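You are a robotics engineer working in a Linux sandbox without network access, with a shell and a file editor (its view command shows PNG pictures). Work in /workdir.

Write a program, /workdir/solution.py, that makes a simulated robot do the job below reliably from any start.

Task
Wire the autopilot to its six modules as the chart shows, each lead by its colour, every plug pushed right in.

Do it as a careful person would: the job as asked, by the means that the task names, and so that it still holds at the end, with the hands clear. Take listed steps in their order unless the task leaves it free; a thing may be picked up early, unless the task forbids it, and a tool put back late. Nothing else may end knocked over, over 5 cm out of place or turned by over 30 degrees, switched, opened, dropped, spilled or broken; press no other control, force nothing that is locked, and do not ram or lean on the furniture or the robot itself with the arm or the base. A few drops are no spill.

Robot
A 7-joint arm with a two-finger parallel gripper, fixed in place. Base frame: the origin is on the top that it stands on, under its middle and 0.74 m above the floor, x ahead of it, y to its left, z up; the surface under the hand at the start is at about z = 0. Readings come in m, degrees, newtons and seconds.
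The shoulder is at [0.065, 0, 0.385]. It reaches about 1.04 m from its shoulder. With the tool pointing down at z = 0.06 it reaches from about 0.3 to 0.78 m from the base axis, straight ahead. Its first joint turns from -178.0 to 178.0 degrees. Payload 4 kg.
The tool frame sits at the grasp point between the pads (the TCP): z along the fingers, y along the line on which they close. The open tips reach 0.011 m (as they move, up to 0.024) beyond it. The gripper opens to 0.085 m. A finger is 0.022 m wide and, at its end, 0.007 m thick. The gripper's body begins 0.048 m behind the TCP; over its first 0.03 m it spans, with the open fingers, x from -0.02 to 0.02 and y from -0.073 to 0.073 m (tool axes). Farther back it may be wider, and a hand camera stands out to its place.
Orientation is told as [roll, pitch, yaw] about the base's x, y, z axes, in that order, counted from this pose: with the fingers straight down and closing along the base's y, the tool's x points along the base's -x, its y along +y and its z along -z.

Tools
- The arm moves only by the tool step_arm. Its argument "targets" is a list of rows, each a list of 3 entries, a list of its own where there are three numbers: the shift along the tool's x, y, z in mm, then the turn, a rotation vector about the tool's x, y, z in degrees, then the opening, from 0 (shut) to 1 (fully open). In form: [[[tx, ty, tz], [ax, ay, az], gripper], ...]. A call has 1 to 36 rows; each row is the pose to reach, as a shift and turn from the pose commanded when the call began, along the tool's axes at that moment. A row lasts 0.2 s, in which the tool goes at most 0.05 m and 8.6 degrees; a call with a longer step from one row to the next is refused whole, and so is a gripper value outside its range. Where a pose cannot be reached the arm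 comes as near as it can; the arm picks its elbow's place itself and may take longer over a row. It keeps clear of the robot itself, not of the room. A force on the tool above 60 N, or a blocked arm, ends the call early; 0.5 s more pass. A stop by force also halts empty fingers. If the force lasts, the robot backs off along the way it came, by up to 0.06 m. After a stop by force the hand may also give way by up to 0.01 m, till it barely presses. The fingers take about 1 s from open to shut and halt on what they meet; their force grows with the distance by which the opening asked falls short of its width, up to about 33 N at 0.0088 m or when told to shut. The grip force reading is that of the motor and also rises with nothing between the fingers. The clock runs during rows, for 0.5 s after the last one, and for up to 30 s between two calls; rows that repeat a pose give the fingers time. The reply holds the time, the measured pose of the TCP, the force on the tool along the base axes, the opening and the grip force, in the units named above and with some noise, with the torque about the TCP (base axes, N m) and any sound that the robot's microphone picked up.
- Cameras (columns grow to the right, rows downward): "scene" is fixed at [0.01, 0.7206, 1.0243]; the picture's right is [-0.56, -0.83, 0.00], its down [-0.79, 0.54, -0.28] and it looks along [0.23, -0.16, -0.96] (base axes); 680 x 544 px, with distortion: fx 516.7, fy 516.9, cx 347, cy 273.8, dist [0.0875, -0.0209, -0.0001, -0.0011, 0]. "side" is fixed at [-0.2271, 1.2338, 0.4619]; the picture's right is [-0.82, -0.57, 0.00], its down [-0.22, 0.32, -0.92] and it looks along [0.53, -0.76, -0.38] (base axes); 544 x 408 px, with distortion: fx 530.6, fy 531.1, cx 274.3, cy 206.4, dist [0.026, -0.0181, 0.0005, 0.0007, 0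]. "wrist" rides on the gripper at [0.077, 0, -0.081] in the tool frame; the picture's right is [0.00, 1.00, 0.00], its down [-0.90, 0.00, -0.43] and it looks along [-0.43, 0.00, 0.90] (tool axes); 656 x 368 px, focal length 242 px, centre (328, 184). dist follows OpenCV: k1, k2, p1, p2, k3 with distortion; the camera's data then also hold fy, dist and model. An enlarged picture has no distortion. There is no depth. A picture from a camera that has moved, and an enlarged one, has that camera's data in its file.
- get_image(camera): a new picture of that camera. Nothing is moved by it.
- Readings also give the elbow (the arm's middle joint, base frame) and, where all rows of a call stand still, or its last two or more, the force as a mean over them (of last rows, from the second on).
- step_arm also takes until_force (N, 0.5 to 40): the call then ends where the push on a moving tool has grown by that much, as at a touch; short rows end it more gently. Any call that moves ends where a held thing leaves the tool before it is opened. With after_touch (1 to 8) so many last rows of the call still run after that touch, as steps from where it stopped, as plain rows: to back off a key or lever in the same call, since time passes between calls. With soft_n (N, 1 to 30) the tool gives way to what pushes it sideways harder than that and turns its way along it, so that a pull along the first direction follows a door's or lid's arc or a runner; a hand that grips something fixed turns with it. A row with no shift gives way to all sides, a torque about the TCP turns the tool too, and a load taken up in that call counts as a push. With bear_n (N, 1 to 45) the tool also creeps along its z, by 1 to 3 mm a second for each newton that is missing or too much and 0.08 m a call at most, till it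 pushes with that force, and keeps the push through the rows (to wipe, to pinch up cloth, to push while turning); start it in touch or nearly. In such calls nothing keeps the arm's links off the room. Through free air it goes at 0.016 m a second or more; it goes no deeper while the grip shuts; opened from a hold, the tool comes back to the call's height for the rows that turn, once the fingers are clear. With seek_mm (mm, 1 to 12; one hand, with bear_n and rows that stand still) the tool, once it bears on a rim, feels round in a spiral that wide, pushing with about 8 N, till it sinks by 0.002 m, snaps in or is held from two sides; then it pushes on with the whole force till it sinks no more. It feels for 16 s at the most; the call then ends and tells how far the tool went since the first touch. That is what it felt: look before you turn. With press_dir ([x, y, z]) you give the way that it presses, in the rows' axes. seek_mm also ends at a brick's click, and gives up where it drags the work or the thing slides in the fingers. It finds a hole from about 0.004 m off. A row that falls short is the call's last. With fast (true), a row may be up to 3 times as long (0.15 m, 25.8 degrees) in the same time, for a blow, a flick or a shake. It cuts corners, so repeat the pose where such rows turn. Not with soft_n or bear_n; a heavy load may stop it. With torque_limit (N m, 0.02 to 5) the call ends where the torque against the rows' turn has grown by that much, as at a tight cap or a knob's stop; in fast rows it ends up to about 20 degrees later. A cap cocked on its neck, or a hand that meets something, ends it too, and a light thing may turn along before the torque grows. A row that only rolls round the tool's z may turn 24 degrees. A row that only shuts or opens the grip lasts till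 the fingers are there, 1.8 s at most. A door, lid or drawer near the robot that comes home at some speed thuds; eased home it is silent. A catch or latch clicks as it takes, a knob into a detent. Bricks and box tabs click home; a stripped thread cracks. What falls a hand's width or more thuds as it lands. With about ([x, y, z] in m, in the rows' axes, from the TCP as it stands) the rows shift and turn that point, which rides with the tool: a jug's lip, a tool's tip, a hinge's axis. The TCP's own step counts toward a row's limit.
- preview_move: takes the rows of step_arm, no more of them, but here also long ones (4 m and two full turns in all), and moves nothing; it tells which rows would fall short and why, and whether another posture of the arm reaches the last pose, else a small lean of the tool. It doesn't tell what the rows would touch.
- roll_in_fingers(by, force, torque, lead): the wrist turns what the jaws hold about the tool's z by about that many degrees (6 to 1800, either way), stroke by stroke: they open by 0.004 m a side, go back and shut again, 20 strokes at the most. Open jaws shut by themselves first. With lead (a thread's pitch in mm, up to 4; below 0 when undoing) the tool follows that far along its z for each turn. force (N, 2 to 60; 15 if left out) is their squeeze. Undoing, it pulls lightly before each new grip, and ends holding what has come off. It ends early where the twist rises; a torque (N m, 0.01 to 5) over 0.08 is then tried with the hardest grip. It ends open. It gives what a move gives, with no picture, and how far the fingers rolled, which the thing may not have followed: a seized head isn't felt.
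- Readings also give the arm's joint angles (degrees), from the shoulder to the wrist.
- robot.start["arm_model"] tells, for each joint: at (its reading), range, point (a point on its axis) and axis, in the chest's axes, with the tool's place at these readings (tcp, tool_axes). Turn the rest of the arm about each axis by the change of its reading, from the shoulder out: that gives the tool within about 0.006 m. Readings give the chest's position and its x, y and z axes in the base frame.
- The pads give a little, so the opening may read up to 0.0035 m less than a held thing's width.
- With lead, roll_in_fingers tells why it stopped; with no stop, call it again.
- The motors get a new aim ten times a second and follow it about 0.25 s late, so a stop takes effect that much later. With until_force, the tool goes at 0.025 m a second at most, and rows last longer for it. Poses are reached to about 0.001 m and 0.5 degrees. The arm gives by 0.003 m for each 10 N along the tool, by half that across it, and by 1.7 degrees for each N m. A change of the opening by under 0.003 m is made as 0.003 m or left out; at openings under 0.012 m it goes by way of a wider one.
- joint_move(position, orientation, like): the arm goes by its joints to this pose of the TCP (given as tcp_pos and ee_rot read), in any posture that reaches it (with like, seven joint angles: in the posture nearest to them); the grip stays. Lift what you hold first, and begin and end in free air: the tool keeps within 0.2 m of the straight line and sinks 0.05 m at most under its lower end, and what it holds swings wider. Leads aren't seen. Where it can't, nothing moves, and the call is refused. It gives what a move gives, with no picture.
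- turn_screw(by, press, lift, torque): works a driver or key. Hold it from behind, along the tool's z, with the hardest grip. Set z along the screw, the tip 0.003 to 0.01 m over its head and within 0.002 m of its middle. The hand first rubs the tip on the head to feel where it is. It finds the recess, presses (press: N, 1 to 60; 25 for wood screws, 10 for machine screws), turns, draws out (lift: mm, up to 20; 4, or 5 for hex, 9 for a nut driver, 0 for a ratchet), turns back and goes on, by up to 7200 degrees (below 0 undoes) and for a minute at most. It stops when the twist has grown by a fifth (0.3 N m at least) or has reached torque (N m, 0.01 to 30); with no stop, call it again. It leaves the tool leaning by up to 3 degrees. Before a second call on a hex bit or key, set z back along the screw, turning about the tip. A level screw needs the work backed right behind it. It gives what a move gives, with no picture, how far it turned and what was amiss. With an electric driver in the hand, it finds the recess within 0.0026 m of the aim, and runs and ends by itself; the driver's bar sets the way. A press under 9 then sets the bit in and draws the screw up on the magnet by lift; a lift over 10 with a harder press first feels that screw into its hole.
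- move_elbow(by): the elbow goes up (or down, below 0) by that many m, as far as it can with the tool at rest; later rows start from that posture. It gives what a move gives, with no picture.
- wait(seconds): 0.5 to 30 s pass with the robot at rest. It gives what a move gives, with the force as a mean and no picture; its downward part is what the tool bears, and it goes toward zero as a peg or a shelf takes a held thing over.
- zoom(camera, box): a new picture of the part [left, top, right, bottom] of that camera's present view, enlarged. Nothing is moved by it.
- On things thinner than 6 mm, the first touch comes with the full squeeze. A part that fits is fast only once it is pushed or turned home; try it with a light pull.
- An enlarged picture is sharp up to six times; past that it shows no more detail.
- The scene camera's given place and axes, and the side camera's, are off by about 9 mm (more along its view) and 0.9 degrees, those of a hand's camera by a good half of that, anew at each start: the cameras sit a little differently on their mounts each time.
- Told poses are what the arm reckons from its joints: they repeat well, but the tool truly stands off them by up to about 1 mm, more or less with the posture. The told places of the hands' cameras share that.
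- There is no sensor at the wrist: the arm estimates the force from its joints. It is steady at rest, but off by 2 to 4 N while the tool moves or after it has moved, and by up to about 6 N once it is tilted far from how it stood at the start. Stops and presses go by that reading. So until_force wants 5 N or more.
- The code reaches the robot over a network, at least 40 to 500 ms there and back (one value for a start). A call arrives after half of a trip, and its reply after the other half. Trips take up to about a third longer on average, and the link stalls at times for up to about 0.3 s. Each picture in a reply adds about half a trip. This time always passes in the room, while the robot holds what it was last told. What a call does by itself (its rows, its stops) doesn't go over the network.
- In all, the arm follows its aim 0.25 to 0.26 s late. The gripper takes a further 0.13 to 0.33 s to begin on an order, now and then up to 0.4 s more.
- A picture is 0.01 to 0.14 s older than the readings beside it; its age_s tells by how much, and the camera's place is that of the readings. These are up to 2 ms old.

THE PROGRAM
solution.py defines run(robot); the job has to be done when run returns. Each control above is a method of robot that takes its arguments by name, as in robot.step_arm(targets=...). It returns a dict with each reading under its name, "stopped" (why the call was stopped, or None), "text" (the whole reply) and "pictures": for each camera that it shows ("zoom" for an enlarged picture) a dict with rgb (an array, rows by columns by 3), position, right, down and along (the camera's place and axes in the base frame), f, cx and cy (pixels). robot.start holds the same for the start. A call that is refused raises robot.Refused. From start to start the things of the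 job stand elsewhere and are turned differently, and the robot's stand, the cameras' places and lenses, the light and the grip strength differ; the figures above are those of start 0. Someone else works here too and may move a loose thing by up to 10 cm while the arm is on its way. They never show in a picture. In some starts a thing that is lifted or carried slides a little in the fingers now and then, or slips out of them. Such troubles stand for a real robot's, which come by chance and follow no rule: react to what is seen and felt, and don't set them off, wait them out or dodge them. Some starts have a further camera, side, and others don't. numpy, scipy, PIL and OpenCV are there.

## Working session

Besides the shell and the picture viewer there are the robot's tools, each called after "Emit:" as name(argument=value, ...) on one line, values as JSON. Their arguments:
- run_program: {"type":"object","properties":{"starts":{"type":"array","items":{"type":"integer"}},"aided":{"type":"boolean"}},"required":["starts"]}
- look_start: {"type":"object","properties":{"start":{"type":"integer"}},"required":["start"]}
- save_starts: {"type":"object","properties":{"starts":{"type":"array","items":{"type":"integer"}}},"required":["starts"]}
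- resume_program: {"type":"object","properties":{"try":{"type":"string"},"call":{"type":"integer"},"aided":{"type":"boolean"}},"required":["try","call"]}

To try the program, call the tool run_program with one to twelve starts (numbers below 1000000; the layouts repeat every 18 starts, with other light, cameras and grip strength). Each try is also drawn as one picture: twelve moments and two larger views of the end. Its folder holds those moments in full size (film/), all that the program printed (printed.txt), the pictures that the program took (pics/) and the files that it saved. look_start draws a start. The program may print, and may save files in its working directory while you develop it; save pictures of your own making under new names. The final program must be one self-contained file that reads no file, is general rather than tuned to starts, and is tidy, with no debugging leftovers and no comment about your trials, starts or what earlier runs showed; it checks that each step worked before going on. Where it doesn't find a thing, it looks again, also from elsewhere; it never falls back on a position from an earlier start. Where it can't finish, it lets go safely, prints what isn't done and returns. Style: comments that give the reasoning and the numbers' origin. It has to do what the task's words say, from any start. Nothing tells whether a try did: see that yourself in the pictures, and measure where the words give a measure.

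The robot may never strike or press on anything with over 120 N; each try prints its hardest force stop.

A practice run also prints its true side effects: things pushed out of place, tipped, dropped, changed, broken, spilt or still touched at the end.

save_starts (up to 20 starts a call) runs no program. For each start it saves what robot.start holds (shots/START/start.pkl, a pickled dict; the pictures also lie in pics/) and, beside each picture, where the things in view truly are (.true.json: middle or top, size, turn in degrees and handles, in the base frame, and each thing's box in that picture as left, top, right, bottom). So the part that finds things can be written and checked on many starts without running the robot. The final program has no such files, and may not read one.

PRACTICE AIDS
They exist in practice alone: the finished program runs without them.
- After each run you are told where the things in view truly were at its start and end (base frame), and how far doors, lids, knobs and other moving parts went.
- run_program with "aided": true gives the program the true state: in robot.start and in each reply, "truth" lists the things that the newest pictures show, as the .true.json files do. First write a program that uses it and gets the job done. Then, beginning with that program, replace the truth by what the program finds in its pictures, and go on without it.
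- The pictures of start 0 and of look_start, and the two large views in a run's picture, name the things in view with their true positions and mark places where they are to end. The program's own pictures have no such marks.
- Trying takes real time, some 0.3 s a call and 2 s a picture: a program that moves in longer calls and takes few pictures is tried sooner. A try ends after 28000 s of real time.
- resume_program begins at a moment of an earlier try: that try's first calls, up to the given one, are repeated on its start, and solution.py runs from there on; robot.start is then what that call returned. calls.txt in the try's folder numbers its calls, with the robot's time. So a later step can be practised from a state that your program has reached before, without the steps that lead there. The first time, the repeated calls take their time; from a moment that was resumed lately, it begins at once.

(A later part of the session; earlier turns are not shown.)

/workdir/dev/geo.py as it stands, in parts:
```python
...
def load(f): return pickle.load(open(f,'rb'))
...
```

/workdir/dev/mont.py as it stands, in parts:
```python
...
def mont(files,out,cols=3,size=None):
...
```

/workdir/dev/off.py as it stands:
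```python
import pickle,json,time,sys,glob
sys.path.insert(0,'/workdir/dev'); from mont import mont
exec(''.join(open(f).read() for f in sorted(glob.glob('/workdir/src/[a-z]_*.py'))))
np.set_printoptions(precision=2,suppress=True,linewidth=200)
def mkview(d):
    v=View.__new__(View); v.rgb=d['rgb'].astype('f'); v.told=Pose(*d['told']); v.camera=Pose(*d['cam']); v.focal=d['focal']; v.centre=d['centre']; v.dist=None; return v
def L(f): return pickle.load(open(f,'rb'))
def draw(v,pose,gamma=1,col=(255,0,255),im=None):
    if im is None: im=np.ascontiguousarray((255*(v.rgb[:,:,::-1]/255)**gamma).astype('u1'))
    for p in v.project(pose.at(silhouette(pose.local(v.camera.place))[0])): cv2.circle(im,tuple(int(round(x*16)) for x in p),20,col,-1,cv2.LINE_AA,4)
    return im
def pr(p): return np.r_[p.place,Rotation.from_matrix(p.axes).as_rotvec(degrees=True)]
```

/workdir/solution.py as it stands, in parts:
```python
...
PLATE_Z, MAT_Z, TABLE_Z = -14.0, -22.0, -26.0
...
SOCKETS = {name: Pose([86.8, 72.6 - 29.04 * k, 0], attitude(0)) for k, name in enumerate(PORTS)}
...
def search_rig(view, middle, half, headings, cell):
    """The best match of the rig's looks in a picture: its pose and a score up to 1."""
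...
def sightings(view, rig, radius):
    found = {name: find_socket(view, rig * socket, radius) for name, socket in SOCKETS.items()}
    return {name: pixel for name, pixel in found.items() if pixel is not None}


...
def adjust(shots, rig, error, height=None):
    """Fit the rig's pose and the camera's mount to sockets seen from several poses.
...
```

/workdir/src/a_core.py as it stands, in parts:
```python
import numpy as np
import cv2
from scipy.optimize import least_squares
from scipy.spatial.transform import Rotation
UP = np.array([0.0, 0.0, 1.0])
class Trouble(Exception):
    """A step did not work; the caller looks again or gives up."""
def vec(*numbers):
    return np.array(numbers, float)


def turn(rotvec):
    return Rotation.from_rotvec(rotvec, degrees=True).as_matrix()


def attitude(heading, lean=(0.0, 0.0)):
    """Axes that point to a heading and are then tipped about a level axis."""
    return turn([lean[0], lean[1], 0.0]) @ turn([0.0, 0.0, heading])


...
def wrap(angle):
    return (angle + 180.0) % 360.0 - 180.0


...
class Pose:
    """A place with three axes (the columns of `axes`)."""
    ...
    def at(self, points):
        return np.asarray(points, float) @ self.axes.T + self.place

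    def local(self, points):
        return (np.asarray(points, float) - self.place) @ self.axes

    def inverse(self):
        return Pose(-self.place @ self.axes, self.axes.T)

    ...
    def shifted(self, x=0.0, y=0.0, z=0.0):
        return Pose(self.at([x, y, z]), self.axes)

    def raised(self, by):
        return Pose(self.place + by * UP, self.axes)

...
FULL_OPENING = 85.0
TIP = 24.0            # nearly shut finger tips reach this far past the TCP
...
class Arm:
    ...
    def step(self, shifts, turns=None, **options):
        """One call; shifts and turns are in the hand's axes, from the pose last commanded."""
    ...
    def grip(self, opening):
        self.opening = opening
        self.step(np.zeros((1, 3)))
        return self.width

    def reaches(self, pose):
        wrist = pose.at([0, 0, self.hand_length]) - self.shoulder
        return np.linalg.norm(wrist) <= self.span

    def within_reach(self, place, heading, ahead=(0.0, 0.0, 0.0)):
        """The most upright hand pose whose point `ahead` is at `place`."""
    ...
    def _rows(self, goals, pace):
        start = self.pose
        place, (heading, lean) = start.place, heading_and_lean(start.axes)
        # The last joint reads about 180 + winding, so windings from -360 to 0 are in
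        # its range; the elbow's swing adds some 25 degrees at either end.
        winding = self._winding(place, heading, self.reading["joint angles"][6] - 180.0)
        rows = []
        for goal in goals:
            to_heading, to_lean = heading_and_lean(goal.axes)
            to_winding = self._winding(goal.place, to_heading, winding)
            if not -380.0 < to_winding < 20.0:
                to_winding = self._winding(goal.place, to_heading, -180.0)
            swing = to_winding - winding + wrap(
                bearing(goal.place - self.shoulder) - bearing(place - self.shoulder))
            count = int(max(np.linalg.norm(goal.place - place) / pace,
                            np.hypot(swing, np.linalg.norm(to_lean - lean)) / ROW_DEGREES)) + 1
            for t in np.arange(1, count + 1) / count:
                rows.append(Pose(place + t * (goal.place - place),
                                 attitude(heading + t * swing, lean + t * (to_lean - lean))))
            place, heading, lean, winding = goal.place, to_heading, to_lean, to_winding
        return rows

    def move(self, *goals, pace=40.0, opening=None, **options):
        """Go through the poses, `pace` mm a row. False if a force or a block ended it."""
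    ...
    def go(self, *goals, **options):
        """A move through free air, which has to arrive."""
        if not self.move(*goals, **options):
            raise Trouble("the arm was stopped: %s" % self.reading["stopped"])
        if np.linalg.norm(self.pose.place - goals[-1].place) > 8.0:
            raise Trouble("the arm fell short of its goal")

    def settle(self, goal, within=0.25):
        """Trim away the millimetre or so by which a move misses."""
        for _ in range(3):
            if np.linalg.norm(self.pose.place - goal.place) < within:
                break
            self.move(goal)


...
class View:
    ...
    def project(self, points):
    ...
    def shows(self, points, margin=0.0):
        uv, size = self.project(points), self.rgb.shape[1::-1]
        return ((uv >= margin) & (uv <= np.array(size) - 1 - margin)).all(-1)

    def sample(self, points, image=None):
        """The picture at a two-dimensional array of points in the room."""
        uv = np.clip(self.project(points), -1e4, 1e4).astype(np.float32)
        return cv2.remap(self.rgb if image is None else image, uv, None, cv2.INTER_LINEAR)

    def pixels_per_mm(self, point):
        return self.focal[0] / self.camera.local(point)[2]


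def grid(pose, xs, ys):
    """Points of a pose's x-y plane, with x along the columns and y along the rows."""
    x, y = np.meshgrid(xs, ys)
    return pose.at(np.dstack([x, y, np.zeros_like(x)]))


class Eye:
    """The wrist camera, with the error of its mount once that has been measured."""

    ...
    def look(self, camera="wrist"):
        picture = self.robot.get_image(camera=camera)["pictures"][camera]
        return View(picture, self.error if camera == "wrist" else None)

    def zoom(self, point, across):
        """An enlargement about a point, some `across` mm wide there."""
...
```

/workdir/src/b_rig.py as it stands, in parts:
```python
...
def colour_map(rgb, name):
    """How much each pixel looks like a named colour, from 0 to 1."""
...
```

```bash
cd /workdir && cat > src/c_plug.py <<'E'


# ------------------------------------------------------------------ plugs

# A plug's frame: the middle of its body, x out of the nose, z through the flat side.
# Its sizes are triangulated from wrist pictures.
BODY = vec(10.0, 7.0, 5.0)      # half sizes; the edges are rounded by 0.8 mm
NOSE = vec(3.5, 4.5, 2.0)
NOSE_TIP = BODY[0] + 2 * NOSE[0]
BOOT = ((-10.0, 3.2), (-16.0, 2.0))   # x and radius at both ends of the cable's cone
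LEFT, RIGHT, ENDS, METAL, CONE = range(5)


def plug_edges():
    """Points on a plug's edges: place, direction, the two faces there, rounding, part."""
    rows, unit = [], np.eye(3)
    for middle, half, rounding in ((0.0, BODY, 0.8), (BODY[0] + NOSE[0], NOSE, 0.2)):
        for along, (i, j) in enumerate(((1, 2), (0, 2), (0, 1))):
            for a, b in itertools.product((unit[i], -unit[i]), (unit[j], -unit[j])):
                if middle and a[0] < 0:
                    continue
                part = METAL if middle else ENDS if along else LEFT if a[1] > 0 else RIGHT
                for s in np.linspace(-1, 1, max(2, int(half[along] * 0.8))) * (half[along] - 1.2):
                    place = middle * unit[0] + (a + b) * (half - rounding) + s * unit[along]
                    rows.append([*place, *unit[along], *a, *b, rounding, part])
    for x, radius in np.linspace(*BOOT, 9)[1::2]:
        rows += [[x, 0, 0, side, 0, 0, 0, 0, 0, 0, 0, 0, radius, CONE] for side in (1, -1)]
    rows = np.array(rows)
    return rows[:, 0:3], rows[:, 3:6], rows[:, 6:9], rows[:, 9:12], rows[:, 12], rows[:, 13]


PLUG_EDGES = plug_edges()


def silhouette(eye_point):
    """The plug's outline as seen from a point of its frame: places, directions, parts."""
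    place, along, face_a, face_b, rounding, part = PLUG_EDGES
    sight = eye_point - place
    normal = np.cross(along, sight)
    normal /= np.linalg.norm(normal, axis=1, keepdims=True)
    normal[(normal * (face_a + face_b)).sum(1) < 0] *= -1
    rim = ((normal * face_a).sum(1) > -0.02) & ((normal * face_b).sum(1) > -0.02)
    place = place + rounding[:, None] * normal
    # The body hides what lies behind it, and gives no contrast to the cone before it.
    ends = (np.array([-BODY, BODY])[:, None] - place) / (sight + 1e-9)
    enter, leave = ends.min(0).max(1), ends.max(0).min(1)
    covered = (enter < leave) & np.where(part == METAL, leave > 0, part == CONE)
    keep = rim & ~covered
    return place[keep], along[keep], part[keep]


def edge_field(rgb, blur, pixels_per_mm):
    """Edges as vectors of doubled angle, of length near 1 however strong the edge is.

    Logarithms make an edge in the hand's shadow count like one in the light.
    """
    sigma = max(0.7, blur * pixels_per_mm)
    image = cv2.GaussianBlur(np.log(rgb + 15), (0, 0), sigma)
    gx, gy = (cv2.Sobel(image, cv2.CV_32F, *order, ksize=1) * sigma for order in ((1, 0), (0, 1)))
    xx, yy, xy = (gx * gx).sum(2), (gy * gy).sum(2), (gx * gy).sum(2)
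    nearby = cv2.dilate(xx + yy, np.ones((int(4 * sigma) | 1,) * 2))
    # The 0.1 is about a step of 7 % in brightness: fainter edges count for less.
    return np.dstack([xx - yy, 2 * xy]) / (nearby + 0.1 ** 2)[..., None]


def edge_support(view, field, places, axes, outline):
    """For many poses at once, the edge strength at each point of the plug's outline."""
    points = places[:, None] + outline[0] @ axes.transpose(0, 2, 1)
    uv = view.project(points)
    d = view.project(points + outline[1] @ axes.transpose(0, 2, 1)) - uv
    edges = cv2.remap(field, np.clip(uv, -1e4, 1e4).astype(np.float32), None, cv2.INTER_LINEAR)
    dx, dy = d[..., 0], d[..., 1]
    across = edges[..., 0] * (dy * dy - dx * dx) - edges[..., 1] * 2 * dx * dy
    return across / (dx * dx + dy * dy + 1e-9)


def fit_plug(views, guess, spread, blurs):
    """The plug pose near a guess whose outline lies best on the pictures' edges.

    `spread` tells how far off the guess may be, in mm along and degrees about its own
    axes. Random poses are drawn and narrowed round the best, on ever sharper edges.
    """
    random = np.random.default_rng(0)
    spread = np.array(spread, float)
    views = [view.around(guess.place, 40.0) for view in views]
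    mean, cover, pose = np.zeros(6), np.eye(6), guess
    for blur in blurs:
        fields = [edge_field(view.rgb, blur, view.pixels_per_mm(guess.place)) for view in views]
        cover = cover + np.diag(np.minimum(vec(1, 1, 1, 4, 4, 4) * blur / spread, 1) ** 2) / 4
        for _ in range(6):
            draws = random.multivariate_normal(mean, cover, 500)
            places = guess.at(draws[:, :3] * spread[:3])
            axes = guess.axes @ turn(draws[:, 3:] * spread[3:])
            support = np.mean([edge_support(view, field, places, axes,
                                            silhouette(pose.local(view.camera.place))).mean(1)
                               for view, field in zip(views, fields)], 0)
            # A slight pull to the guess decides whatever the pictures leave open.
            best = draws[np.argsort(0.01 * (draws ** 2).sum(1) - support)[:50]]
            mean, cover = best.mean(0), 0.8 * np.cov(best.T) + 0.2 * cover
            pose = guess * Pose(mean[:3] * spread[:3], turn(mean[3:] * spread[3:]))
    return pose


def likeness(view, plug, colour, blur, parts=range(5)):
    """From 0 to 1, how surely the picture shows a plug of that colour in that pose.

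    Its top has to have the colour, and every part of its outline has to lie on an edge.
    """
    view = view.around(plug.place, 40.0)
    field = edge_field(view.rgb, blur, view.pixels_per_mm(plug.place))
    outline = silhouette(plug.local(view.camera.place))
    support = edge_support(view, field, plug.place[None], plug.axes[None], outline)[0]
    means = [support[outline[2] == part].mean() for part in parts if part in outline[2]]
    top = view.sample(grid(plug.shifted(z=BODY[2]), np.arange(-7, 8), np.arange(-4, 5)))
    return float(colour_map(top, colour).mean() * np.exp(np.log(np.clip(means, 0.02, 1)).mean()))


def spot_plugs(view, colour, middle, half, free):
    """Plugs of a colour that lie within `half` mm of a point: (likeness, pose), best first.

    `free` tells for points of the room whether a loose plug can be there.
    """
    cell = 1.25
    steps = np.arange(-half, half, cell)
    points = grid(Pose(middle + BODY[2] * UP, np.eye(3)), steps, steps)
    top = view.sample(points)
    field = edge_field(top, 1.3, 1 / cell)
    # Seen from above, a body is a rectangle of edges round a patch of its colour.
    places, directions, parts = silhouette(vec(0, 0, 1e4))
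    headings, shapes = np.arange(0, 180, 12), []
    for heading in headings:
        pattern, axes = np.zeros((2, 25, 25), np.float32), attitude(heading)
        for place, (dx, dy, _) in zip(places[parts <= ENDS] @ axes.T, directions[parts <= ENDS] @ axes.T):
            i, j = np.rint(place[:2] / cell).astype(int) + 12
            pattern[:, j, i] += vec(dy * dy - dx * dx, -2 * dx * dy) / np.sum(parts <= ENDS)
        shapes.append(sum(cv2.filter2D(field[..., k], -1, pattern[k]) for k in (0, 1)))
    patch = cv2.erode(cv2.blur(colour_map(top, colour), (3, 3)), np.ones((5, 5)))
    score = np.max(shapes, 0) * patch * view.shows(points, 10) * free(points)
    found = []
    for _ in range(8):
        j, i = np.unravel_index(score.argmax(), score.shape)
        if score[j, i] < 0.15:
            break
        heading = headings[np.argmax([shape[j, i] for shape in shapes])]
        fits = [fit_plug([view], Pose(points[j, i] - BODY[2] * UP, attitude(heading + about)),
                         [2, 2, 1, 4, 4, 8], (1.0, 0.5)) for about in (0, 180)]
        found.append(max(((likeness(view, fit, colour, 0.5), fit) for fit in fits), key=lambda f: f[0]))
        cv2.circle(score, (int(i), int(j)), int(14 / cell), 0.0, -1)
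    return sorted(found, key=lambda f: -f[0])
E
rm src/d_spot.py
python3 - <<'E'
s=open('/workdir/src/a_core.py').read()
s=s.replace("import numpy as np\nimport cv2\n","import copy\nimport itertools\n\nimport cv2\nimport numpy as np\n")
s=s.replace('''    def pixels_per_mm(self, point):
        return self.focal[0] / self.camera.local(point)[2]
''','''    def pixels_per_mm(self, point):
        return self.focal[0] / max(self.camera.local(point)[2], 50.0)

    def around(self, point, radius):
        """The part of the picture within some mm of a point; it is quicker to work on."""
        half = int(radius * self.pixels_per_mm(point)) + 8
        u, v = np.clip(self.project(point), 0, self.rgb.shape[1::-1]).astype(int)
        left, top = max(u - half, 0), max(v - half, 0)
        part = copy.copy(self)
        part.rgb, part.centre = self.rgb[top:v + half, left:u + half], self.centre - [left, top]
        return part
''')
open('/workdir/src/a_core.py','w').write(s)
E
cat > tmp/t1.py <<'E'
exec(open('dev/off.py').read())
for s in (0,8,6):
    d=L(f'runs/006_start{s}/over.pkl'); v=mkview(d['view']); rig=Pose(*d['rig'])
    def free(p):
        q=rig.local(p); x,y=q[...,0],np.abs(q[...,1])
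        return ~(((x>82)&(x<140)&(y<96))|((x>-90)&(x<70)&(y>112)&(y<168))|((x>165)&(y<220)))
    for c in ('red','yellow','white'):
        t=time.time()
        f=spot_plugs(v,c,rig.at([0,0,-17]),430,free)
        print(s,c,round(time.time()-t,1),[(round(su,2),rig.local(p.place).round().tolist()[:2],round(wrap(p.heading-rig.heading))) for su,p in f])
    for k,c in enumerate(['blue','yellow','white','purple','red','green']):
        d=L(f'runs/006_start{s}/p{3*k:02d}.pkl'); v=mkview(d['view']); rig=Pose(*d['rig'])
        f=spot_plugs(v,c,d['c'][0],130,free)
        vs=[mkview(L(f'runs/006_start{s}/p{3*k+j:02d}.pkl')['view']) for j in (1,2)]
        t=time.time()
        p=fit_plug(vs,f[0][1],[2.5,2.5,3,8,8,8],(1.2,0.6,0.3,0.15))
        print('   ',c,[(round(su,2),rig.local(p.place).round().tolist()[:2],round(wrap(p.heading-rig.heading))) for su,p in f],pr(rig.inverse()*p)[:3],[round(likeness(v,p,c,0.3),2) for v in vs],round(time.time()-t,1))
E
python3 tmp/t1.py
```

```text
0 red 1.1 [(0.44, [-115.0, 319.0], 179), (0.39, [116.0, 319.0], 1)]
0 yellow 1.1 [(0.4, [-116.0, -215.0], 177), (0.32, [116.0, -216.0], 4)]
0 white 1.8 [(0.43, [-116.0, -267.0], 178), (0.27, [243.0, -252.0], -34), (0.15, [117.0, -267.0], 172), (0.15, [79.0, -152.0], -85), (0.11, [-95.0, 326.0], 0), (0.1, [126.0, -108.0], 0), (0.07, [125.0, 106.0], -1), (0.05, [-128.0, 350.0], 0)]
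    blue [(0.65, [-117.0, 215.0], -180)] [-116.78  214.74  -17.98] [0.74, 0.25] 0.6
    yellow [(0.54, [117.0, -215.0], 0)] [ 116.62 -214.72  -17.23] [0.73, 0.66] 0.6
    white [(0.7, [117.0, -267.0], 0), (0.12, [83.0, -159.0], 176), (0.06, [71.0, -178.0], 178), (0.05, [66.0, -259.0], -84), (0.04, [65.0, -207.0], -85), (0.04, [65.0, -307.0], -85), (0.04, [65.0, -353.0], 90), (0.04, [66.0, -329.0], -88)] [ 116.24 -266.73  -16.15] [0.67, 0.54] 0.7
    purple [(0.64, [-117.0, 267.0], -180)] [-116.37  267.12  -16.43] [0.67, 0.61] 0.6
    red [(0.68, [-117.0, 321.0], 180)] [-117.36  320.54  -16.41] [0.72, 0.67] 0.7
    green [(0.59, [116.0, -320.0], 0)] [ 116.54 -320.04  -16.49] [0.63, 0.52] 0.6
8 red 1.1 [(0.39, [-119.0, 321.0], -178), (0.3, [112.0, 318.0], -1)]
8 yellow 1.2 [(0.32, [-119.0, -217.0], -179), (0.27, [112.0, -215.0], 4)]
8 white 1.4 [(0.26, [114.0, -267.0], -1), (0.21, [-119.0, -269.0], -179), (0.21, [-94.0, -155.0], 86), (0.2, [-94.0, -139.0], -92), (0.18, [242.0, -235.0], -30), (0.16, [-93.0, -117.0], -90), (0.12, [93.0, -269.0], -2), (0.07, [115.0, -252.0], 3)]
    blue [(0.69, [115.0, 215.0], 0)] [115.66 215.29 -17.15] [0.65, 0.68] 0.5
    yellow [(0.31, [-115.0, -215.0], -180)] [-115.12 -214.68  -16.63] [0.69, 0.72] 0.6
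    white [(0.71, [-115.0, -267.0], -180), (0.1, [-69.0, -209.0], 7), (0.08, [-67.0, -230.0], 90), (0.06, [-69.0, -176.0], 2), (0.06, [-68.0, -308.0], -172), (0.05, [-66.0, -256.0], 98), (0.05, [-66.0, -331.0], 91), (0.04, [-64.0, -354.0], 90)] [-115.16 -266.71  -16.52] [0.67, 0.7] 0.6
    purple [(0.67, [115.0, 267.0], 0)] [115.43 267.17 -17.12] [0.67, 0.74] 0.6
    red [(0.64, [115.0, 320.0], 0)] [114.97 320.42 -16.69] [0.53, 0.63] 0.7
    green [(0.62, [-114.0, -319.0], -180)] [-114.75 -319.57  -16.74] [0.52, 0.65] 0.6
6 red 1.0 [(0.42, [-117.0, 320.0], -179), (0.29, [113.0, 319.0], -2)]
6 yellow 1.1 [(0.4, [-117.0, -216.0], 180), (0.27, [114.0, -216.0], 1)]
6 white 1.8 [(0.38, [244.0, 240.0], -145), (0.38, [-91.0, 143.0], -91), (0.38, [-117.0, -268.0], -179), (0.35, [-91.0, -154.0], 93), (0.27, [-91.0, -131.0], 95), (0.2, [116.0, -267.0], -2), (0.12, [182.0, 220.0], 93), (0.11, [202.0, 222.0], 97)]
    blue [(0.55, [-116.0, 215.0], -180)] [-116.23  215.05  -17.25] [0.58, 0.68] 0.6
    yellow [(0.53, [116.0, -215.0], 0)] [ 116.12 -214.85  -17.2 ] [0.75, 0.71] 0.6
    white [(0.72, [116.0, -267.0], 0), (0.11, [75.0, -159.0], 175), (0.04, [69.0, -333.0], 93), (0.04, [65.0, -207.0], -83), (0.04, [69.0, -259.0], -86), (0.04, [68.0, -307.0], -86), (0.04, [67.0, -230.0], 96), (0.03, [69.0, -354.0], 90)] [ 116.04 -266.83  -17.17] [0.72, 0.65] 0.6
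    purple [(0.63, [-116.0, 267.0], -180)] [-115.73  267.14  -16.57] [0.71, 0.61] 0.6
    red [(0.7, [-116.0, 320.0], -180)] [-116.03  319.91  -17.57] [0.77, 0.66] 0.6
    green [(0.6, [116.0, -320.0], 0)] [ 115.63 -319.83  -16.7 ] [0.65, 0.54] 0.6
```

```bash
cd /workdir && ls runs/004_start4/*.pkl | tr '\n' ' '; cat dev/base.py | tail -15; python3 - <<'E'
exec(open('dev/off.py').read())
ims=[]
for k in (1,2,10,11,12,13):
    d=L(f'runs/004_start4/g{k}.pkl')
    p=d['pic'] if 'pic' in d else d
    im=p['rgb'][:,:,::-1]
    ims.append((255*(im/255)**0.6).astype('u1'))
mont(ims,'tmp/m.png',3)
E
```

```text
runs/004_start4/g0.pkl runs/004_start4/g1.pkl runs/004_start4/g10.pkl runs/004_start4/g11.pkl runs/004_start4/g12.pkl runs/004_start4/g13.pkl runs/004_start4/g14.pkl runs/004_start4/g15.pkl runs/004_start4/g16.pkl runs/004_start4/g2.pkl runs/004_start4/g3.pkl runs/004_start4/g4.pkl runs/004_start4/g5.pkl runs/004_start4/g5w.pkl runs/004_start4/g6.pkl runs/004_start4/g7.pkl runs/004_start4/g8.pkl runs/004_start4/g9.pkl         poses=[(s.p+(p-s.p)*k/n, s.R@Rot.from_rotvec(rv*k/n).as_matrix()) for k in range(1,n+1)]+[(p,R)]*hold
        while poses:
            ch,poses=poses[:36],poses[36:]
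            rows=[[list(map(float,s.R.T@(q-s.p)*1000)),list(map(float,np.degrees(Rot.from_matrix(s.R.T@Q).as_rotvec()))),float(g)] for q,Q in ch]
            s.last=s.r.step_arm(targets=rows,**kw); s.p,s.R=ch[-1]; s.g=g
            L=s.last
            print('go',np.round(s.p,4),'->',L['tcp_pos'],L['ee_rot'],'F',L['contact_force'],'w',L['grip_width'],L['finger_force'],'q',L['joint angles'],L['stopped'],list(L.get('pictures',{})))
            if L['stopped']: print(L['text']); s.sync(); break
        return s.last
    def save(s,name,pic):
        pickle.dump(dict(pic=pic,tcp=s.last['tcp_pos'],rot=s.last['ee_rot'],q=s.last['joint angles']),open(name+'.pkl','wb'))
    def pic(s,name,cam='wrist'):
        r=s.r.get_image(camera=cam); s.save(name,r['pictures'][cam]); return r
    def zoom(s,name,box,cam='wrist'):
        r=s.r.zoom(camera=cam,box=box); s.save(name,r['pictures']['zoom']); return r
```

View /workdir/tmp/m.png

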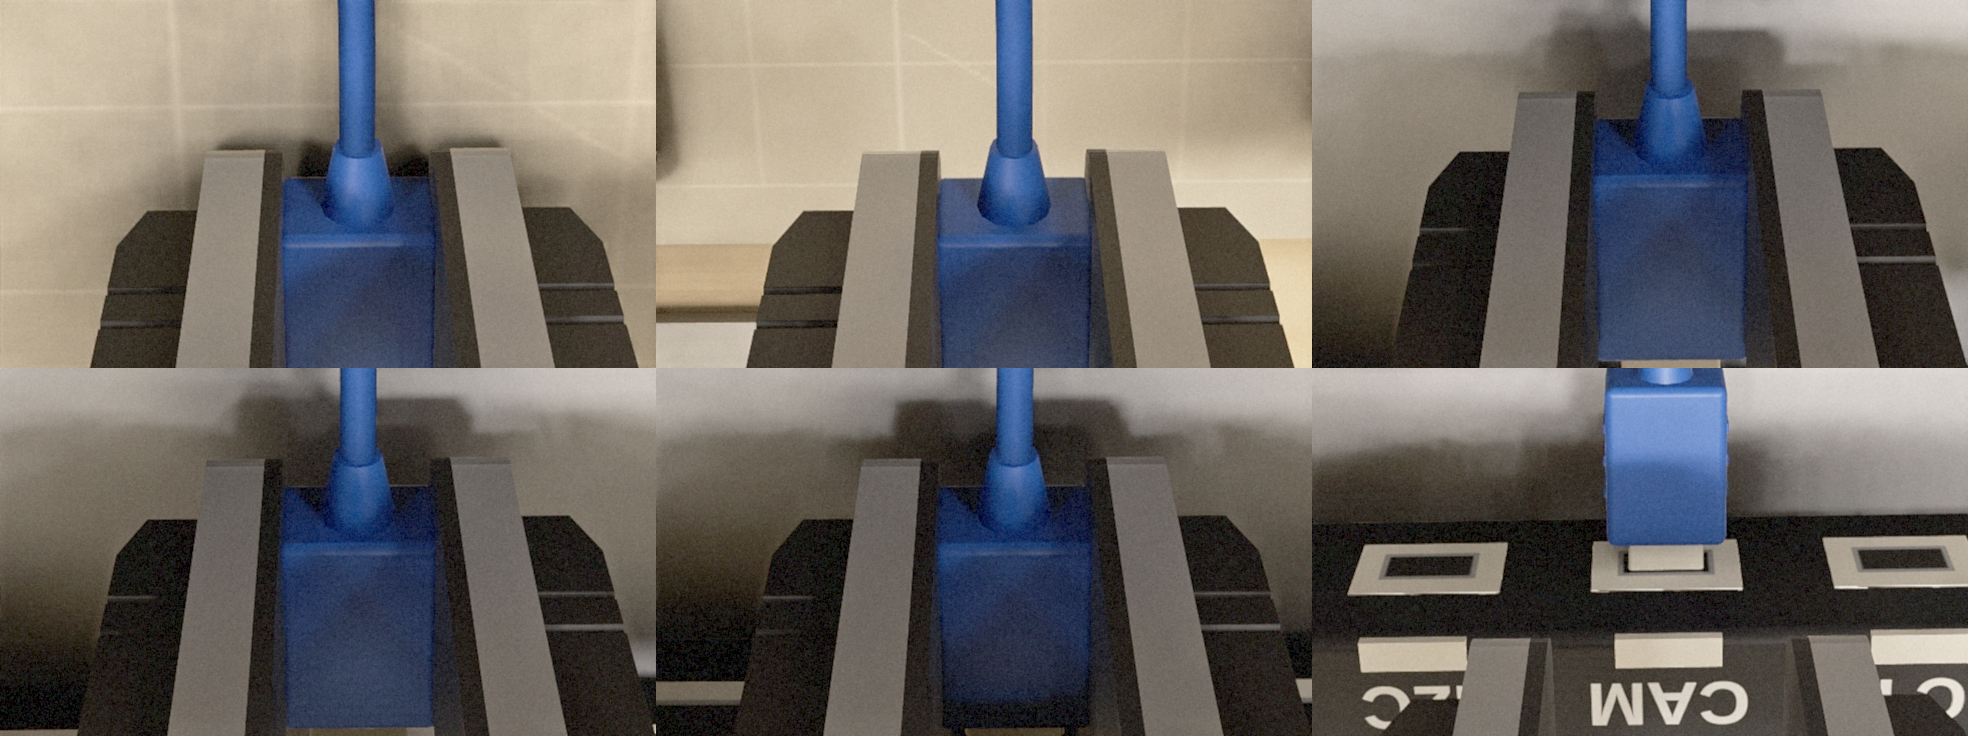

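```bash
cd /workdir && python3 - <<'E'
exec(open('dev/off.py').read())
for s in range(18):
    st=L(f'shots/{s}/start.pkl')
    t=json.load(open(glob.glob(f'shots/{s}/pics/*scene.true.json')[0]))
    if s==0: print(str(t)[:900])
    things=t if isinstance(t,list) else t.get('things',t)
    P=np.array([x['middle'] for x in things if 'plug' in x['name']])*1000
    names=[x['name'].split()[0] for x in things if 'plug' in x['name']]
    sh=np.array(st['chest position'])*1000+np.array(st['arm_model']['point'][1])*1000
    r=np.hypot(*(P-sh)[:,:2].T)
    print(s,sh.round(),st['tcp_pos'],{n:[int(r[i]) for i in range(len(r)) if names[i]==n] for n in ('red','green')}, P[:,2].mean().round(1))
E
```

```text
{'time_s': 0.0, 'things': [{'name': 'red signal lead', 'centre': [0.272, 0.828, 0.011], 'corners': [[0.17, 0.825, 0.014], [0.17, 0.825, 0.014], [0.374, 0.832, 0.014], [0.374, 0.832, 0.014]], 'top_z': 0.014, 'box': [197, 287, 253, 371]}, {'name': 'red plug', 'centre': [0.391, 0.833, 0.014], 'size': [0.014, 0.01, 0.027], 'yaw': 92.0, 'tilt': 90, 'foot_top_z': [0.009, 0.019], 'box': [187, 274, 199, 289]}, {'name': 'red plug', 'centre': [0.152, 0.825, 0.014], 'size': [0.014, 0.01, 0.027], 'yaw': 92.0, 'tilt': 90, 'foot_top_z': [0.009, 0.019], 'box': [251, 370, 264, 386]}, {'name': 'yellow signal lead', 'centre': [0.291, 0.294, 0.011], 'corners': [[0.189, 0.291, 0.014], [0.189, 0.291, 0.014], [0.393, 0.298, 0.014], [0.393, 0.298, 0.014]], 'top_z': 0.014, 'box': [409, 147, 469, 218]}, {'name': 'yellow plug', 'centre': [0.41, 0.298, 0.014], 'size': [0.014, 0.01, 0.027], 'yaw': 92.0, 'tilt': 90,Traceback (most recent call last):
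  File "<stdin>", line 7, in <module>
KeyError: 'middle'
```

```bash
cd /workdir && python3 - <<'E'
exec(open('dev/off.py').read())
for s in range(18):
    st=L(f'shots/{s}/start.pkl')
    things=json.load(open(glob.glob(f'shots/{s}/pics/*scene.true.json')[0]))['things']
    if s==0: print([x['name'] for x in things])
    P=np.array([x['centre'] for x in things if 'plug' in x['name']])*1000
    names=[x['name'].split()[0] for x in things if 'plug' in x['name']]
    sh=np.array(st['chest position'])*1000+np.array(st['arm_model']['point'][1])*1000
    r=np.hypot(*(P-sh)[:,:2].T)
    print(s,sh.round(),st['tcp_pos'],{n:[int(r[i]) for i in range(len(r)) if names[i]==n] for n in ('red','green')}, P[:,2].mean().round(1),'side' in st['pictures'])
E
```

```text
['red signal lead', 'red plug', 'red plug', 'yellow signal lead', 'yellow plug', 'yellow plug', 'blue signal lead', 'blue plug', 'blue plug', 'green signal lead', 'green plug', 'green plug', 'white signal lead', 'white plug', 'white plug', 'purple signal lead']
0 [ 65.  -0. 385.] [0.0409, 0.4449, 0.2819] {'red': [894, 830], 'green': [398, 215]} 14.0 True
1 [ 64.  -3. 385.] [0.275, 0.3268, 0.3559] {'red': [807, 730], 'green': [375, 150]} 14.0 True
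2 [ 65.   1. 385.] [-0.0792, 0.4468, 0.2634] {'red': [833, 762], 'green': [373, 163]} 14.0 True
3 [ 65.  -2. 385.] [0.1979, 0.4108, 0.2702] {'red': [839, 770], 'green': [375, 168]} 14.0 True
4 [ 60.  -5. 385.] [0.5131, 0.1799, 0.3286] {'red': [809, 735], 'green': [369, 147]} 14.0 True
5 [ 61.  -5. 385.] [0.4966, 0.2231, 0.2656] {'red': [854, 784], 'green': [382, 180]} 14.0 True
6 [ 60.  -5. 385.] [0.5046, -0.2021, 0.3005] {'red': [812, 744], 'green': [353, 140]} 14.0 True
7 [ 65.  -1. 385.] [0.1076, 0.447, 0.2839] {'red': [848, 783], 'green': [368, 171]} 14.0 True
8 [ 60.  -5. 385.] [0.5224, 0.1928, 0.2618] {'red': [354, 164], 'green': [845, 784]} 14.0 True
9 [ 64.  -4. 385.] [0.2864, 0.3262, 0.3621] {'red': [786, 711], 'green': [357, 129]} 14.0 True
10 [ 62.  -5. 385.] [0.5027, 0.274, 0.2636] {'red': [849, 780], 'green': [377, 174]} 14.0 True
11 [ 65.   0. 385.] [-0.0599, 0.4558, 0.3003] {'red': [760, 682], 'green': [356, 119]} 14.0 True
12 [ 65.  -2. 385.] [0.2919, 0.4581, 0.3096] {'red': [845, 775], 'green': [378, 172]} 14.0 True
13 [ 61.  -5. 385.] [0.5142, 0.2303, 0.3175] {'red': [801, 734], 'green': [347, 131]} 14.0 True
14 [ 61.  -5. 385.] [0.528, -0.1289, 0.3241] {'red': [811, 732], 'green': [380, 155]} 14.0 True
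15 [ 58.  -5. 385.] [0.5376, 0.0769, 0.3018] {'red': [822, 761], 'green': [341, 143]} 14.0 True
16 [ 64.  -3. 385.] [0.3224, 0.4373, 0.2579] {'red': [896, 831], 'green': [399, 216]} 14.0 True
17 [ 65.   0. 385.] [-0.0268, 0.4588, 0.2726] {'red': [892, 827], 'green': [396, 213]} 14.0 True
```

```bash
cd /workdir && python3 - <<'E'
s=open('src/a_core.py').read()
s=s.replace('''            if not -380.0 < to_winding < 20.0:
''','''            spare = 20.0 if abs(to_winding - winding) < 60.0 else 0.0
            if not -360.0 - spare < to_winding < spare:
''')
open('src/a_core.py','w').write(s)
E
cat > src/e_job.py <<'E'


# ------------------------------------------------------------------ the job

# The plug in the hand's frame. The tips stay 1.3 mm above its underside, and the
# fingers' front edge 2.5 mm behind the body's, clear of the socket.
GRIP = Pose([3.5, 0.0, -20.3], np.eye(3))
HOME = 7.0              # how deep the nose goes into a socket
GIVE = 0.65             # mm by which the arm yields to each newton across the tool
OVER_ALL = 110.0        # at this TCP height over the sockets the tips clear the antenna
HANGING = 300.0         # and at this one a whole lead, 250 mm long, does
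ANTENNA = vec(-2.0, 150.0, 48.0)
WIRING = [("blue", "CAM", "CAMERA"), ("green", "I2C", "RANGE"), ("yellow", "RC IN", "RECEIVER"),
          ("white", "GPS port", "GPS"), ("red", "TELEM", "MODEM"), ("purple", "MOTOR", "ESC")]


class Job:
    def __init__(self, robot):
        self.arm = Arm(robot)
        self.eye = Eye(robot, self.arm)
        self.rig = None       # the plate, which is loose
        self.bench = None     # where it stood at first, amid the mat and before the chart
        self.seated = {}      # socket -> colour of the plug that is home in it

    # ---- getting about

    def above(self, place, heading, height):
        """A hand pose over a place, at a height over the sockets, clear of the robot."""
        out = (place - self.arm.shoulder)[:2]
        out *= max(1.0, 280.0 / np.linalg.norm(out))
        return self.arm.within_reach(vec(*(self.arm.shoulder[:2] + out), self.rig.place[2] + height), heading)

    def travel(self, goal, **options):
        """Up, across and down, over everything on the plate."""
        here, level = self.arm.pose, self.rig.place[2]
        path = [self.above(pose.place, pose.heading, OVER_ALL) for pose in (here, goal)
                if pose.place[2] < level + OVER_ALL - 10]
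        self.arm.go(*path, goal, **options)

    # ---- the rig

    def find_rig(self):
        rig, score = search_rig(self.eye.look("scene"), vec(300, 0, 0), 800, np.arange(0, 360, 3), 5.0)
        here = self.arm.pose
        self.arm.go(Pose([*rig.at([10, 0, 0])[:2], max(here.place[2], 300)], rig.axes), rig.shifted(10, 0, 200))
        self.rig, score = search_rig(self.eye.look(), rig.place, 60, rig.heading + np.arange(-8, 8.1, 1), 2.0)
        log("coarse", pr(self.rig), score)  # DBG
        shots = []
        for x, y, z, heading, middle, radius in ((90, 0, 75, 0, (87, 0), 12), (15, 0, 60, 0, (87, 0), 10),
                                                 (-10, -100, 70, -90, (-10, -117), 12),
                                                 (-10, 100, 90, 90, (-10, 117), 8)):
            self.arm.go(self.rig * Pose([x, y, z], attitude(heading)))
            view = self.eye.zoom(self.rig.at([*middle, 0]), 200)
            seen = sightings(view, self.rig, radius)
            if seen:
                shots.append((view, seen))
                self.rig, self.eye.error = adjust(shots, self.rig, self.eye.error)
            log(list(seen), pr(self.rig), self.eye.error)  # DBG
        over = self.rig * Pose([0, 0, PLATE_Z + TIP + 10], attitude(90))
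        self.arm.go(over.raised(40), over, opening=20.0)
        if self.arm.move(over.raised(-20), pace=1.0, until_force=5):
            raise Trouble("the plate was not felt")
        height = self.arm.pose.place[2] - TIP - PLATE_Z
        self.arm.go(over.raised(40))
        self.rig, self.eye.error = adjust(shots, self.rig, self.eye.error, height)
        self.bench = self.bench or self.rig
        log("rig", pr(self.rig), self.eye.error, height)  # DBG

    def socket(self, name):
        return self.rig * SOCKETS[name]

    # ---- finding a plug

    def free(self, points):
        """Where a loose plug can be: not in the autopilot, a module, a socket or the chart."""
        x, y, _ = np.moveaxis(self.rig.local(points), -1, 0)
        taken = (abs(x - 110) < 28) & (abs(y) < 96) | (abs(x + 10) < 80) & (abs(abs(y) - 139) < 26)
        x, y, _ = np.moveaxis(self.bench.local(points), -1, 0)
        taken |= (x > 165) & (abs(y) < 220)
        for name in self.seated:
            taken |= np.linalg.norm((points - self.socket(name).at([-10, 0, 0]))[..., :2], axis=-1) < 13
        return ~taken

    def awkwardness(self, plug):
        """How far a plug lies outside the ring in which the upright hand works well."""
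        out = np.linalg.norm((plug.place - self.arm.shoulder)[:2])
        return max(0.0, out - 700.0) + 3 * max(0.0, 330.0 - out)

    def spot(self, colour, place, across, least):
        ground = vec(*place[:2], self.rig.place[2] + MAT_Z + BODY[2])
        view = self.eye.zoom(ground, across)
        found = spot_plugs(view, colour, ground, across / 2, self.free)
        log("spot", colour, [(round(s, 2), pr(self.rig.inverse() * p).round()) for s, p in found if s > 0.1])  # DBG
        dump("spot", view=vd(view), colour=colour, ground=ground, across=across, rig=pd(self.rig))  # DBG
        return [plug for score, plug in found if score > least]

    def hints(self, colour, port):
        """Places where a loose plug of a colour seems to be, the likeliest first."""
        if port is not None:
            yield self.socket(port) * Pose([-235, 0, 0], attitude(180))
        for x, y, heading in ((10, 0, 0), (-60, 0, 180), (0, 200, 0), (0, -200, 0)):
            self.travel(self.above(self.bench.at([x, y, 0]), self.bench.heading + heading, 250), opening=FULL_OPENING)
            yield from sorted(self.spot(colour, self.bench.at([x, y, 0]), 950, 0.18), key=self.awkwardness)

    def locate(self, colour, port):
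        for hint in self.hints(colour, port):
            self.travel(self.above(hint.at([40, 0, 0]), hint.heading, OVER_ALL), opening=FULL_OPENING)
            for plug in self.spot(colour, hint.place, 260, 0.22)[:1]:
                views = []
                for side in (55, -55):
                    self.arm.go(self.above(plug.at([10, side, 0]), plug.heading, 50))
                    views.append(self.eye.zoom(plug.place, 80))
                guess = plug  # DBG
                plug = fit_plug(views, plug, [2.5, 2.5, 3, 8, 8, 8], (1.2, 0.6, 0.3, 0.15))
                sure = [likeness(view, plug, colour, 0.3) for view in views]
                log("plug", colour, pr(self.rig.inverse() * plug), sure)  # DBG
                dump("plug", views=[vd(v) for v in views], colour=colour, guess=pd(guess), plug=pd(plug))  # DBG
                if max(sure) > 0.35:
                    return plug
        raise Trouble("no loose %s plug is to be seen" % colour)

    # ---- handling a plug

    def pick(self, plug):
        pitch = np.degrees(np.arcsin(-plug.axes[2, 0]))
        hand = Pose(plug.place, attitude(plug.heading) @ turn([0, pitch, 0])) * GRIP.inverse()
        opening = 30.0
        if not self.arm.reaches(hand):
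            opening = 21.0
            hand = self.arm.within_reach(plug.place, plug.heading, GRIP.place)
            lowest = min(hand.at([x, y, -TIP])[2] for x in (-11, 11) for y in (-17.5, 17.5))
            hand = self.arm.within_reach(plug.place + UP * (plug.place[2] - 4.5 - lowest), plug.heading, GRIP.place)
        self.arm.go(hand.shifted(z=30), opening=opening)
        self.arm.go(hand.shifted(z=10), pace=15.0)
        self.arm.settle(hand.shifted(z=10), 0.5)
        self.arm.move(hand, pace=4.0)
        self.arm.settle(hand, 0.4)
        at = self.arm.pose
        width = self.arm.grip(0.0)
        log("grip", width, "lean", hand.tilt, pr(hand.inverse() * at), self.arm.force)  # DBG
        if not 11.5 < width < 15.5:
            raise Trouble("the fingers did not close on the plug's sides")
        held = at.inverse() * plug
        return Pose([held.place[0], 0.0, held.place[2]], np.eye(3))

    def bring_lead(self, name, held):
        here, socket = self.arm.pose, self.socket(name)
        self.arm.go(*(self.above(here.at([-back, 0, 0]), here.heading, height)
                      for back, height in ((5, 40), (30, 110), (90, 200), (130, HANGING))), pace=30.0)
        self.arm.go(self.above(socket.at([-177, 0, 0]), socket.heading, HANGING), pace=30.0)
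        self.arm.go(*(self.above(socket.at([-back, 0, 0]), socket.heading, height)
                      for back, height in ((177, 210), (107, 130), (45, 60))), pace=14.0)

    def bring_end(self, name, port):
        here, socket = self.arm.pose, self.socket(name)
        toward = self.socket(port).place - here.place
        self.arm.go(*(self.above(here.place + share * toward, here.heading, height)
                      for share, height in ((0.02, 25), (0.15, 70))),
                    self.above(socket.at([-45, 0, 0]), socket.heading, 70), pace=20.0)

    def aim(self, name, colour, held):
        socket = self.socket(name)
        side = 24.0 if SOCKETS[name].local([0, 0, 0])[1] > 0 else -24.0
        self.arm.go(socket.shifted(-12, side, 80), pace=15.0)
        hand = self.arm.pose
        view = self.eye.zoom(hand.at([0, -0.4 * side, -35]), 100)
        seen = sightings(view, self.rig, 6.0)
        plug = fit_plug([view], hand * held, [0.7, 0.3, 0.7, 1, 3, 1], (0.8, 0.4, 0.2))
        now = hand.inverse() * plug
        log("aim", name, "w", self.arm.width, "held", pr(held)[:3], "->", pr(now), likeness(view, plug, colour, 0.3))  # DBG
        dump("aim", view=vd(view), colour=colour, name=name, hand=pd(hand), held=pd(held), rig=pd(self.rig), plug=pd(plug))  # DBG
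        if self.arm.width < 11.5:
            raise Trouble("the plug slipped out")
        if not seen:
            raise Trouble("no socket is where it should be")
        shifts = {other: view.on_level(pixel, socket.place[2]) - self.socket(other).place for other, pixel in seen.items()}
        log("   shifts", {k: v @ socket.axes for k, v in shifts.items()})  # DBG
        shift = np.median(list(shifts.values()), 0)
        self.rig = Pose(self.rig.place + shift, self.rig.axes)
        return Pose([now.place[0], 0, now.place[2]], np.eye(3))

    def push(self, name, held):
        arm, socket = self.arm, self.socket(name)
        mouth = socket.shifted(-NOSE_TIP) * held.inverse()
        arm.go(mouth.shifted(-8, 0, 45), mouth.shifted(-8, 0, 20), pace=15.0)
        arm.go(mouth.shifted(-8), mouth.shifted(-3), pace=5.0)
        for lift in (0.0, 1.2, -1.2):
            arm.settle(mouth.shifted(-3, 0, lift))
            start, sent, clicked = mouth.local(arm.pose.place)[0], 0.0, False
            for depth, force in ((2.5, 8), (HOME, 13), (HOME, 17), (HOME, 21)):
                more = depth - start + GIVE * force - sent
                rows = int(more / 1.5) + 1
                reply = arm.step(np.outer(np.minimum(np.arange(1, rows + 2) / rows, 1), [more, 0, 0]))
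                sent += more
                reached = mouth.local(arm.pose.place)[0]
                clicked |= "snap" in str(reply.get("heard"))
                log("   push", lift, sent, pr(mouth.inverse() * arm.pose), arm.force @ socket.axes, reply.get("heard"), reply["stopped"])  # DBG
                if clicked or reached < 1.0:
                    break
            back = sent - (reached - start) - 1.0 if clicked else sent
            arm.step(np.outer([0.25, 0.5, 0.75, 1, 1], [-back, 0, 0]))
            log("   eased", pr(mouth.inverse() * arm.pose), arm.force @ socket.axes)  # DBG
            if clicked:
                return
        raise Trouble("the plug did not click into " + name)

    def let_go(self):
        self.arm.grip(21.0)
        here = self.arm.pose
        self.arm.go(here.shifted(z=12), here.shifted(z=50), pace=12.0)

    def connect(self, colour, name, port):
        held = self.pick(self.locate(colour, port))
        if port is None:
            self.bring_lead(name, held)
        else:
            self.bring_end(name, port)
        self.push(name, self.aim(name, colour, held))
        self.let_go()
        self.seated[name] = colour
        dump("after", view=vd(self.eye.zoom(self.socket(name).place, 100)), name=name, colour=colour, rig=pd(self.rig))  # DBG


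def run(robot):
    job = Job(robot)
    hook(job)  # DBG
    job.find_rig()
    for colour, port, module in WIRING:
        try:
            job.connect(colour, port, None)
            job.connect(colour, module, port)
        except Trouble as trouble:
            print("TROUBLE", colour, trouble)
            job.let_go()
    job.travel(job.rig.shifted(10, 0, 250), opening=FULL_OPENING)
    dump("end", view=vd(job.eye.look()), rig=pd(job.rig))  # DBG
    print("seated", job.seated)
E
python3 - <<'E'
s=open('/workdir/src/a_core.py').read()
s=s.replace('''    def pixels_per_mm(self, point):
''','''    def on_level(self, pixel, z):
        """Where the ray of a pixel meets a level plane."""
        ray = self.camera.axes @ vec(*(pixel - self.centre) / self.focal, 1.0)
        return self.camera.place + ray * (z - self.camera.place[2]) / ray[2]

    def pixels_per_mm(self, point):
''')
open('/workdir/src/a_core.py','w').write(s)
E
cat > dev/dbg.py <<'E'


import pickle as _pk
_J=[None,0]
def hook(job): _J[0]=job
def _f(a):
    if isinstance(a,(float,np.floating)): return '%.2f'%a
    if isinstance(a,(list,tuple)): return '['+', '.join(_f(x) for x in a)+']'
    if isinstance(a,dict): return '{'+', '.join(k+':'+_f(x) for k,x in a.items())+'}'
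    return str(a)
def log(*a):
    r=_J[0].arm.reading
    print('%6.1f'%r['time_s'],*[_f(x) for x in a],flush=True)
def dump(name,**k):
    _J[1]+=1
    k['q']=_J[0].arm.reading['joint angles']; k['t']=_J[0].arm.reading['time_s']
    _pk.dump(k,open('d%03d_%s.pkl'%(_J[1],name),'wb'))
def vd(view):
    return dict(rgb=view.rgb.astype(np.uint8),told=(view.told.place,view.told.axes),cam=(view.camera.place,view.camera.axes),focal=view.focal,centre=view.centre)
def pd(p): return (p.place,p.axes)
def pr(p): return np.r_[p.place,Rotation.from_matrix(p.axes).as_rotvec(degrees=True)]
np.set_printoptions(precision=1,suppress=True,linewidth=200)
E
cat > build.sh <<'E'
#!/bin/bash
cd /workdir
if [ "$1" = final ]; then cat src/[a-z]_*.py | grep -v '# DBG$' > solution.py; else cat src/[a-z]_*.py dev/dbg.py "$@" > solution.py; fi
python3 -m py_compile solution.py && python3 -m pyflakes solution.py 2>/dev/null; wc -l solution.py
E
chmod +x build.sh; ./build.sh
```

```text
826 solution.py
```

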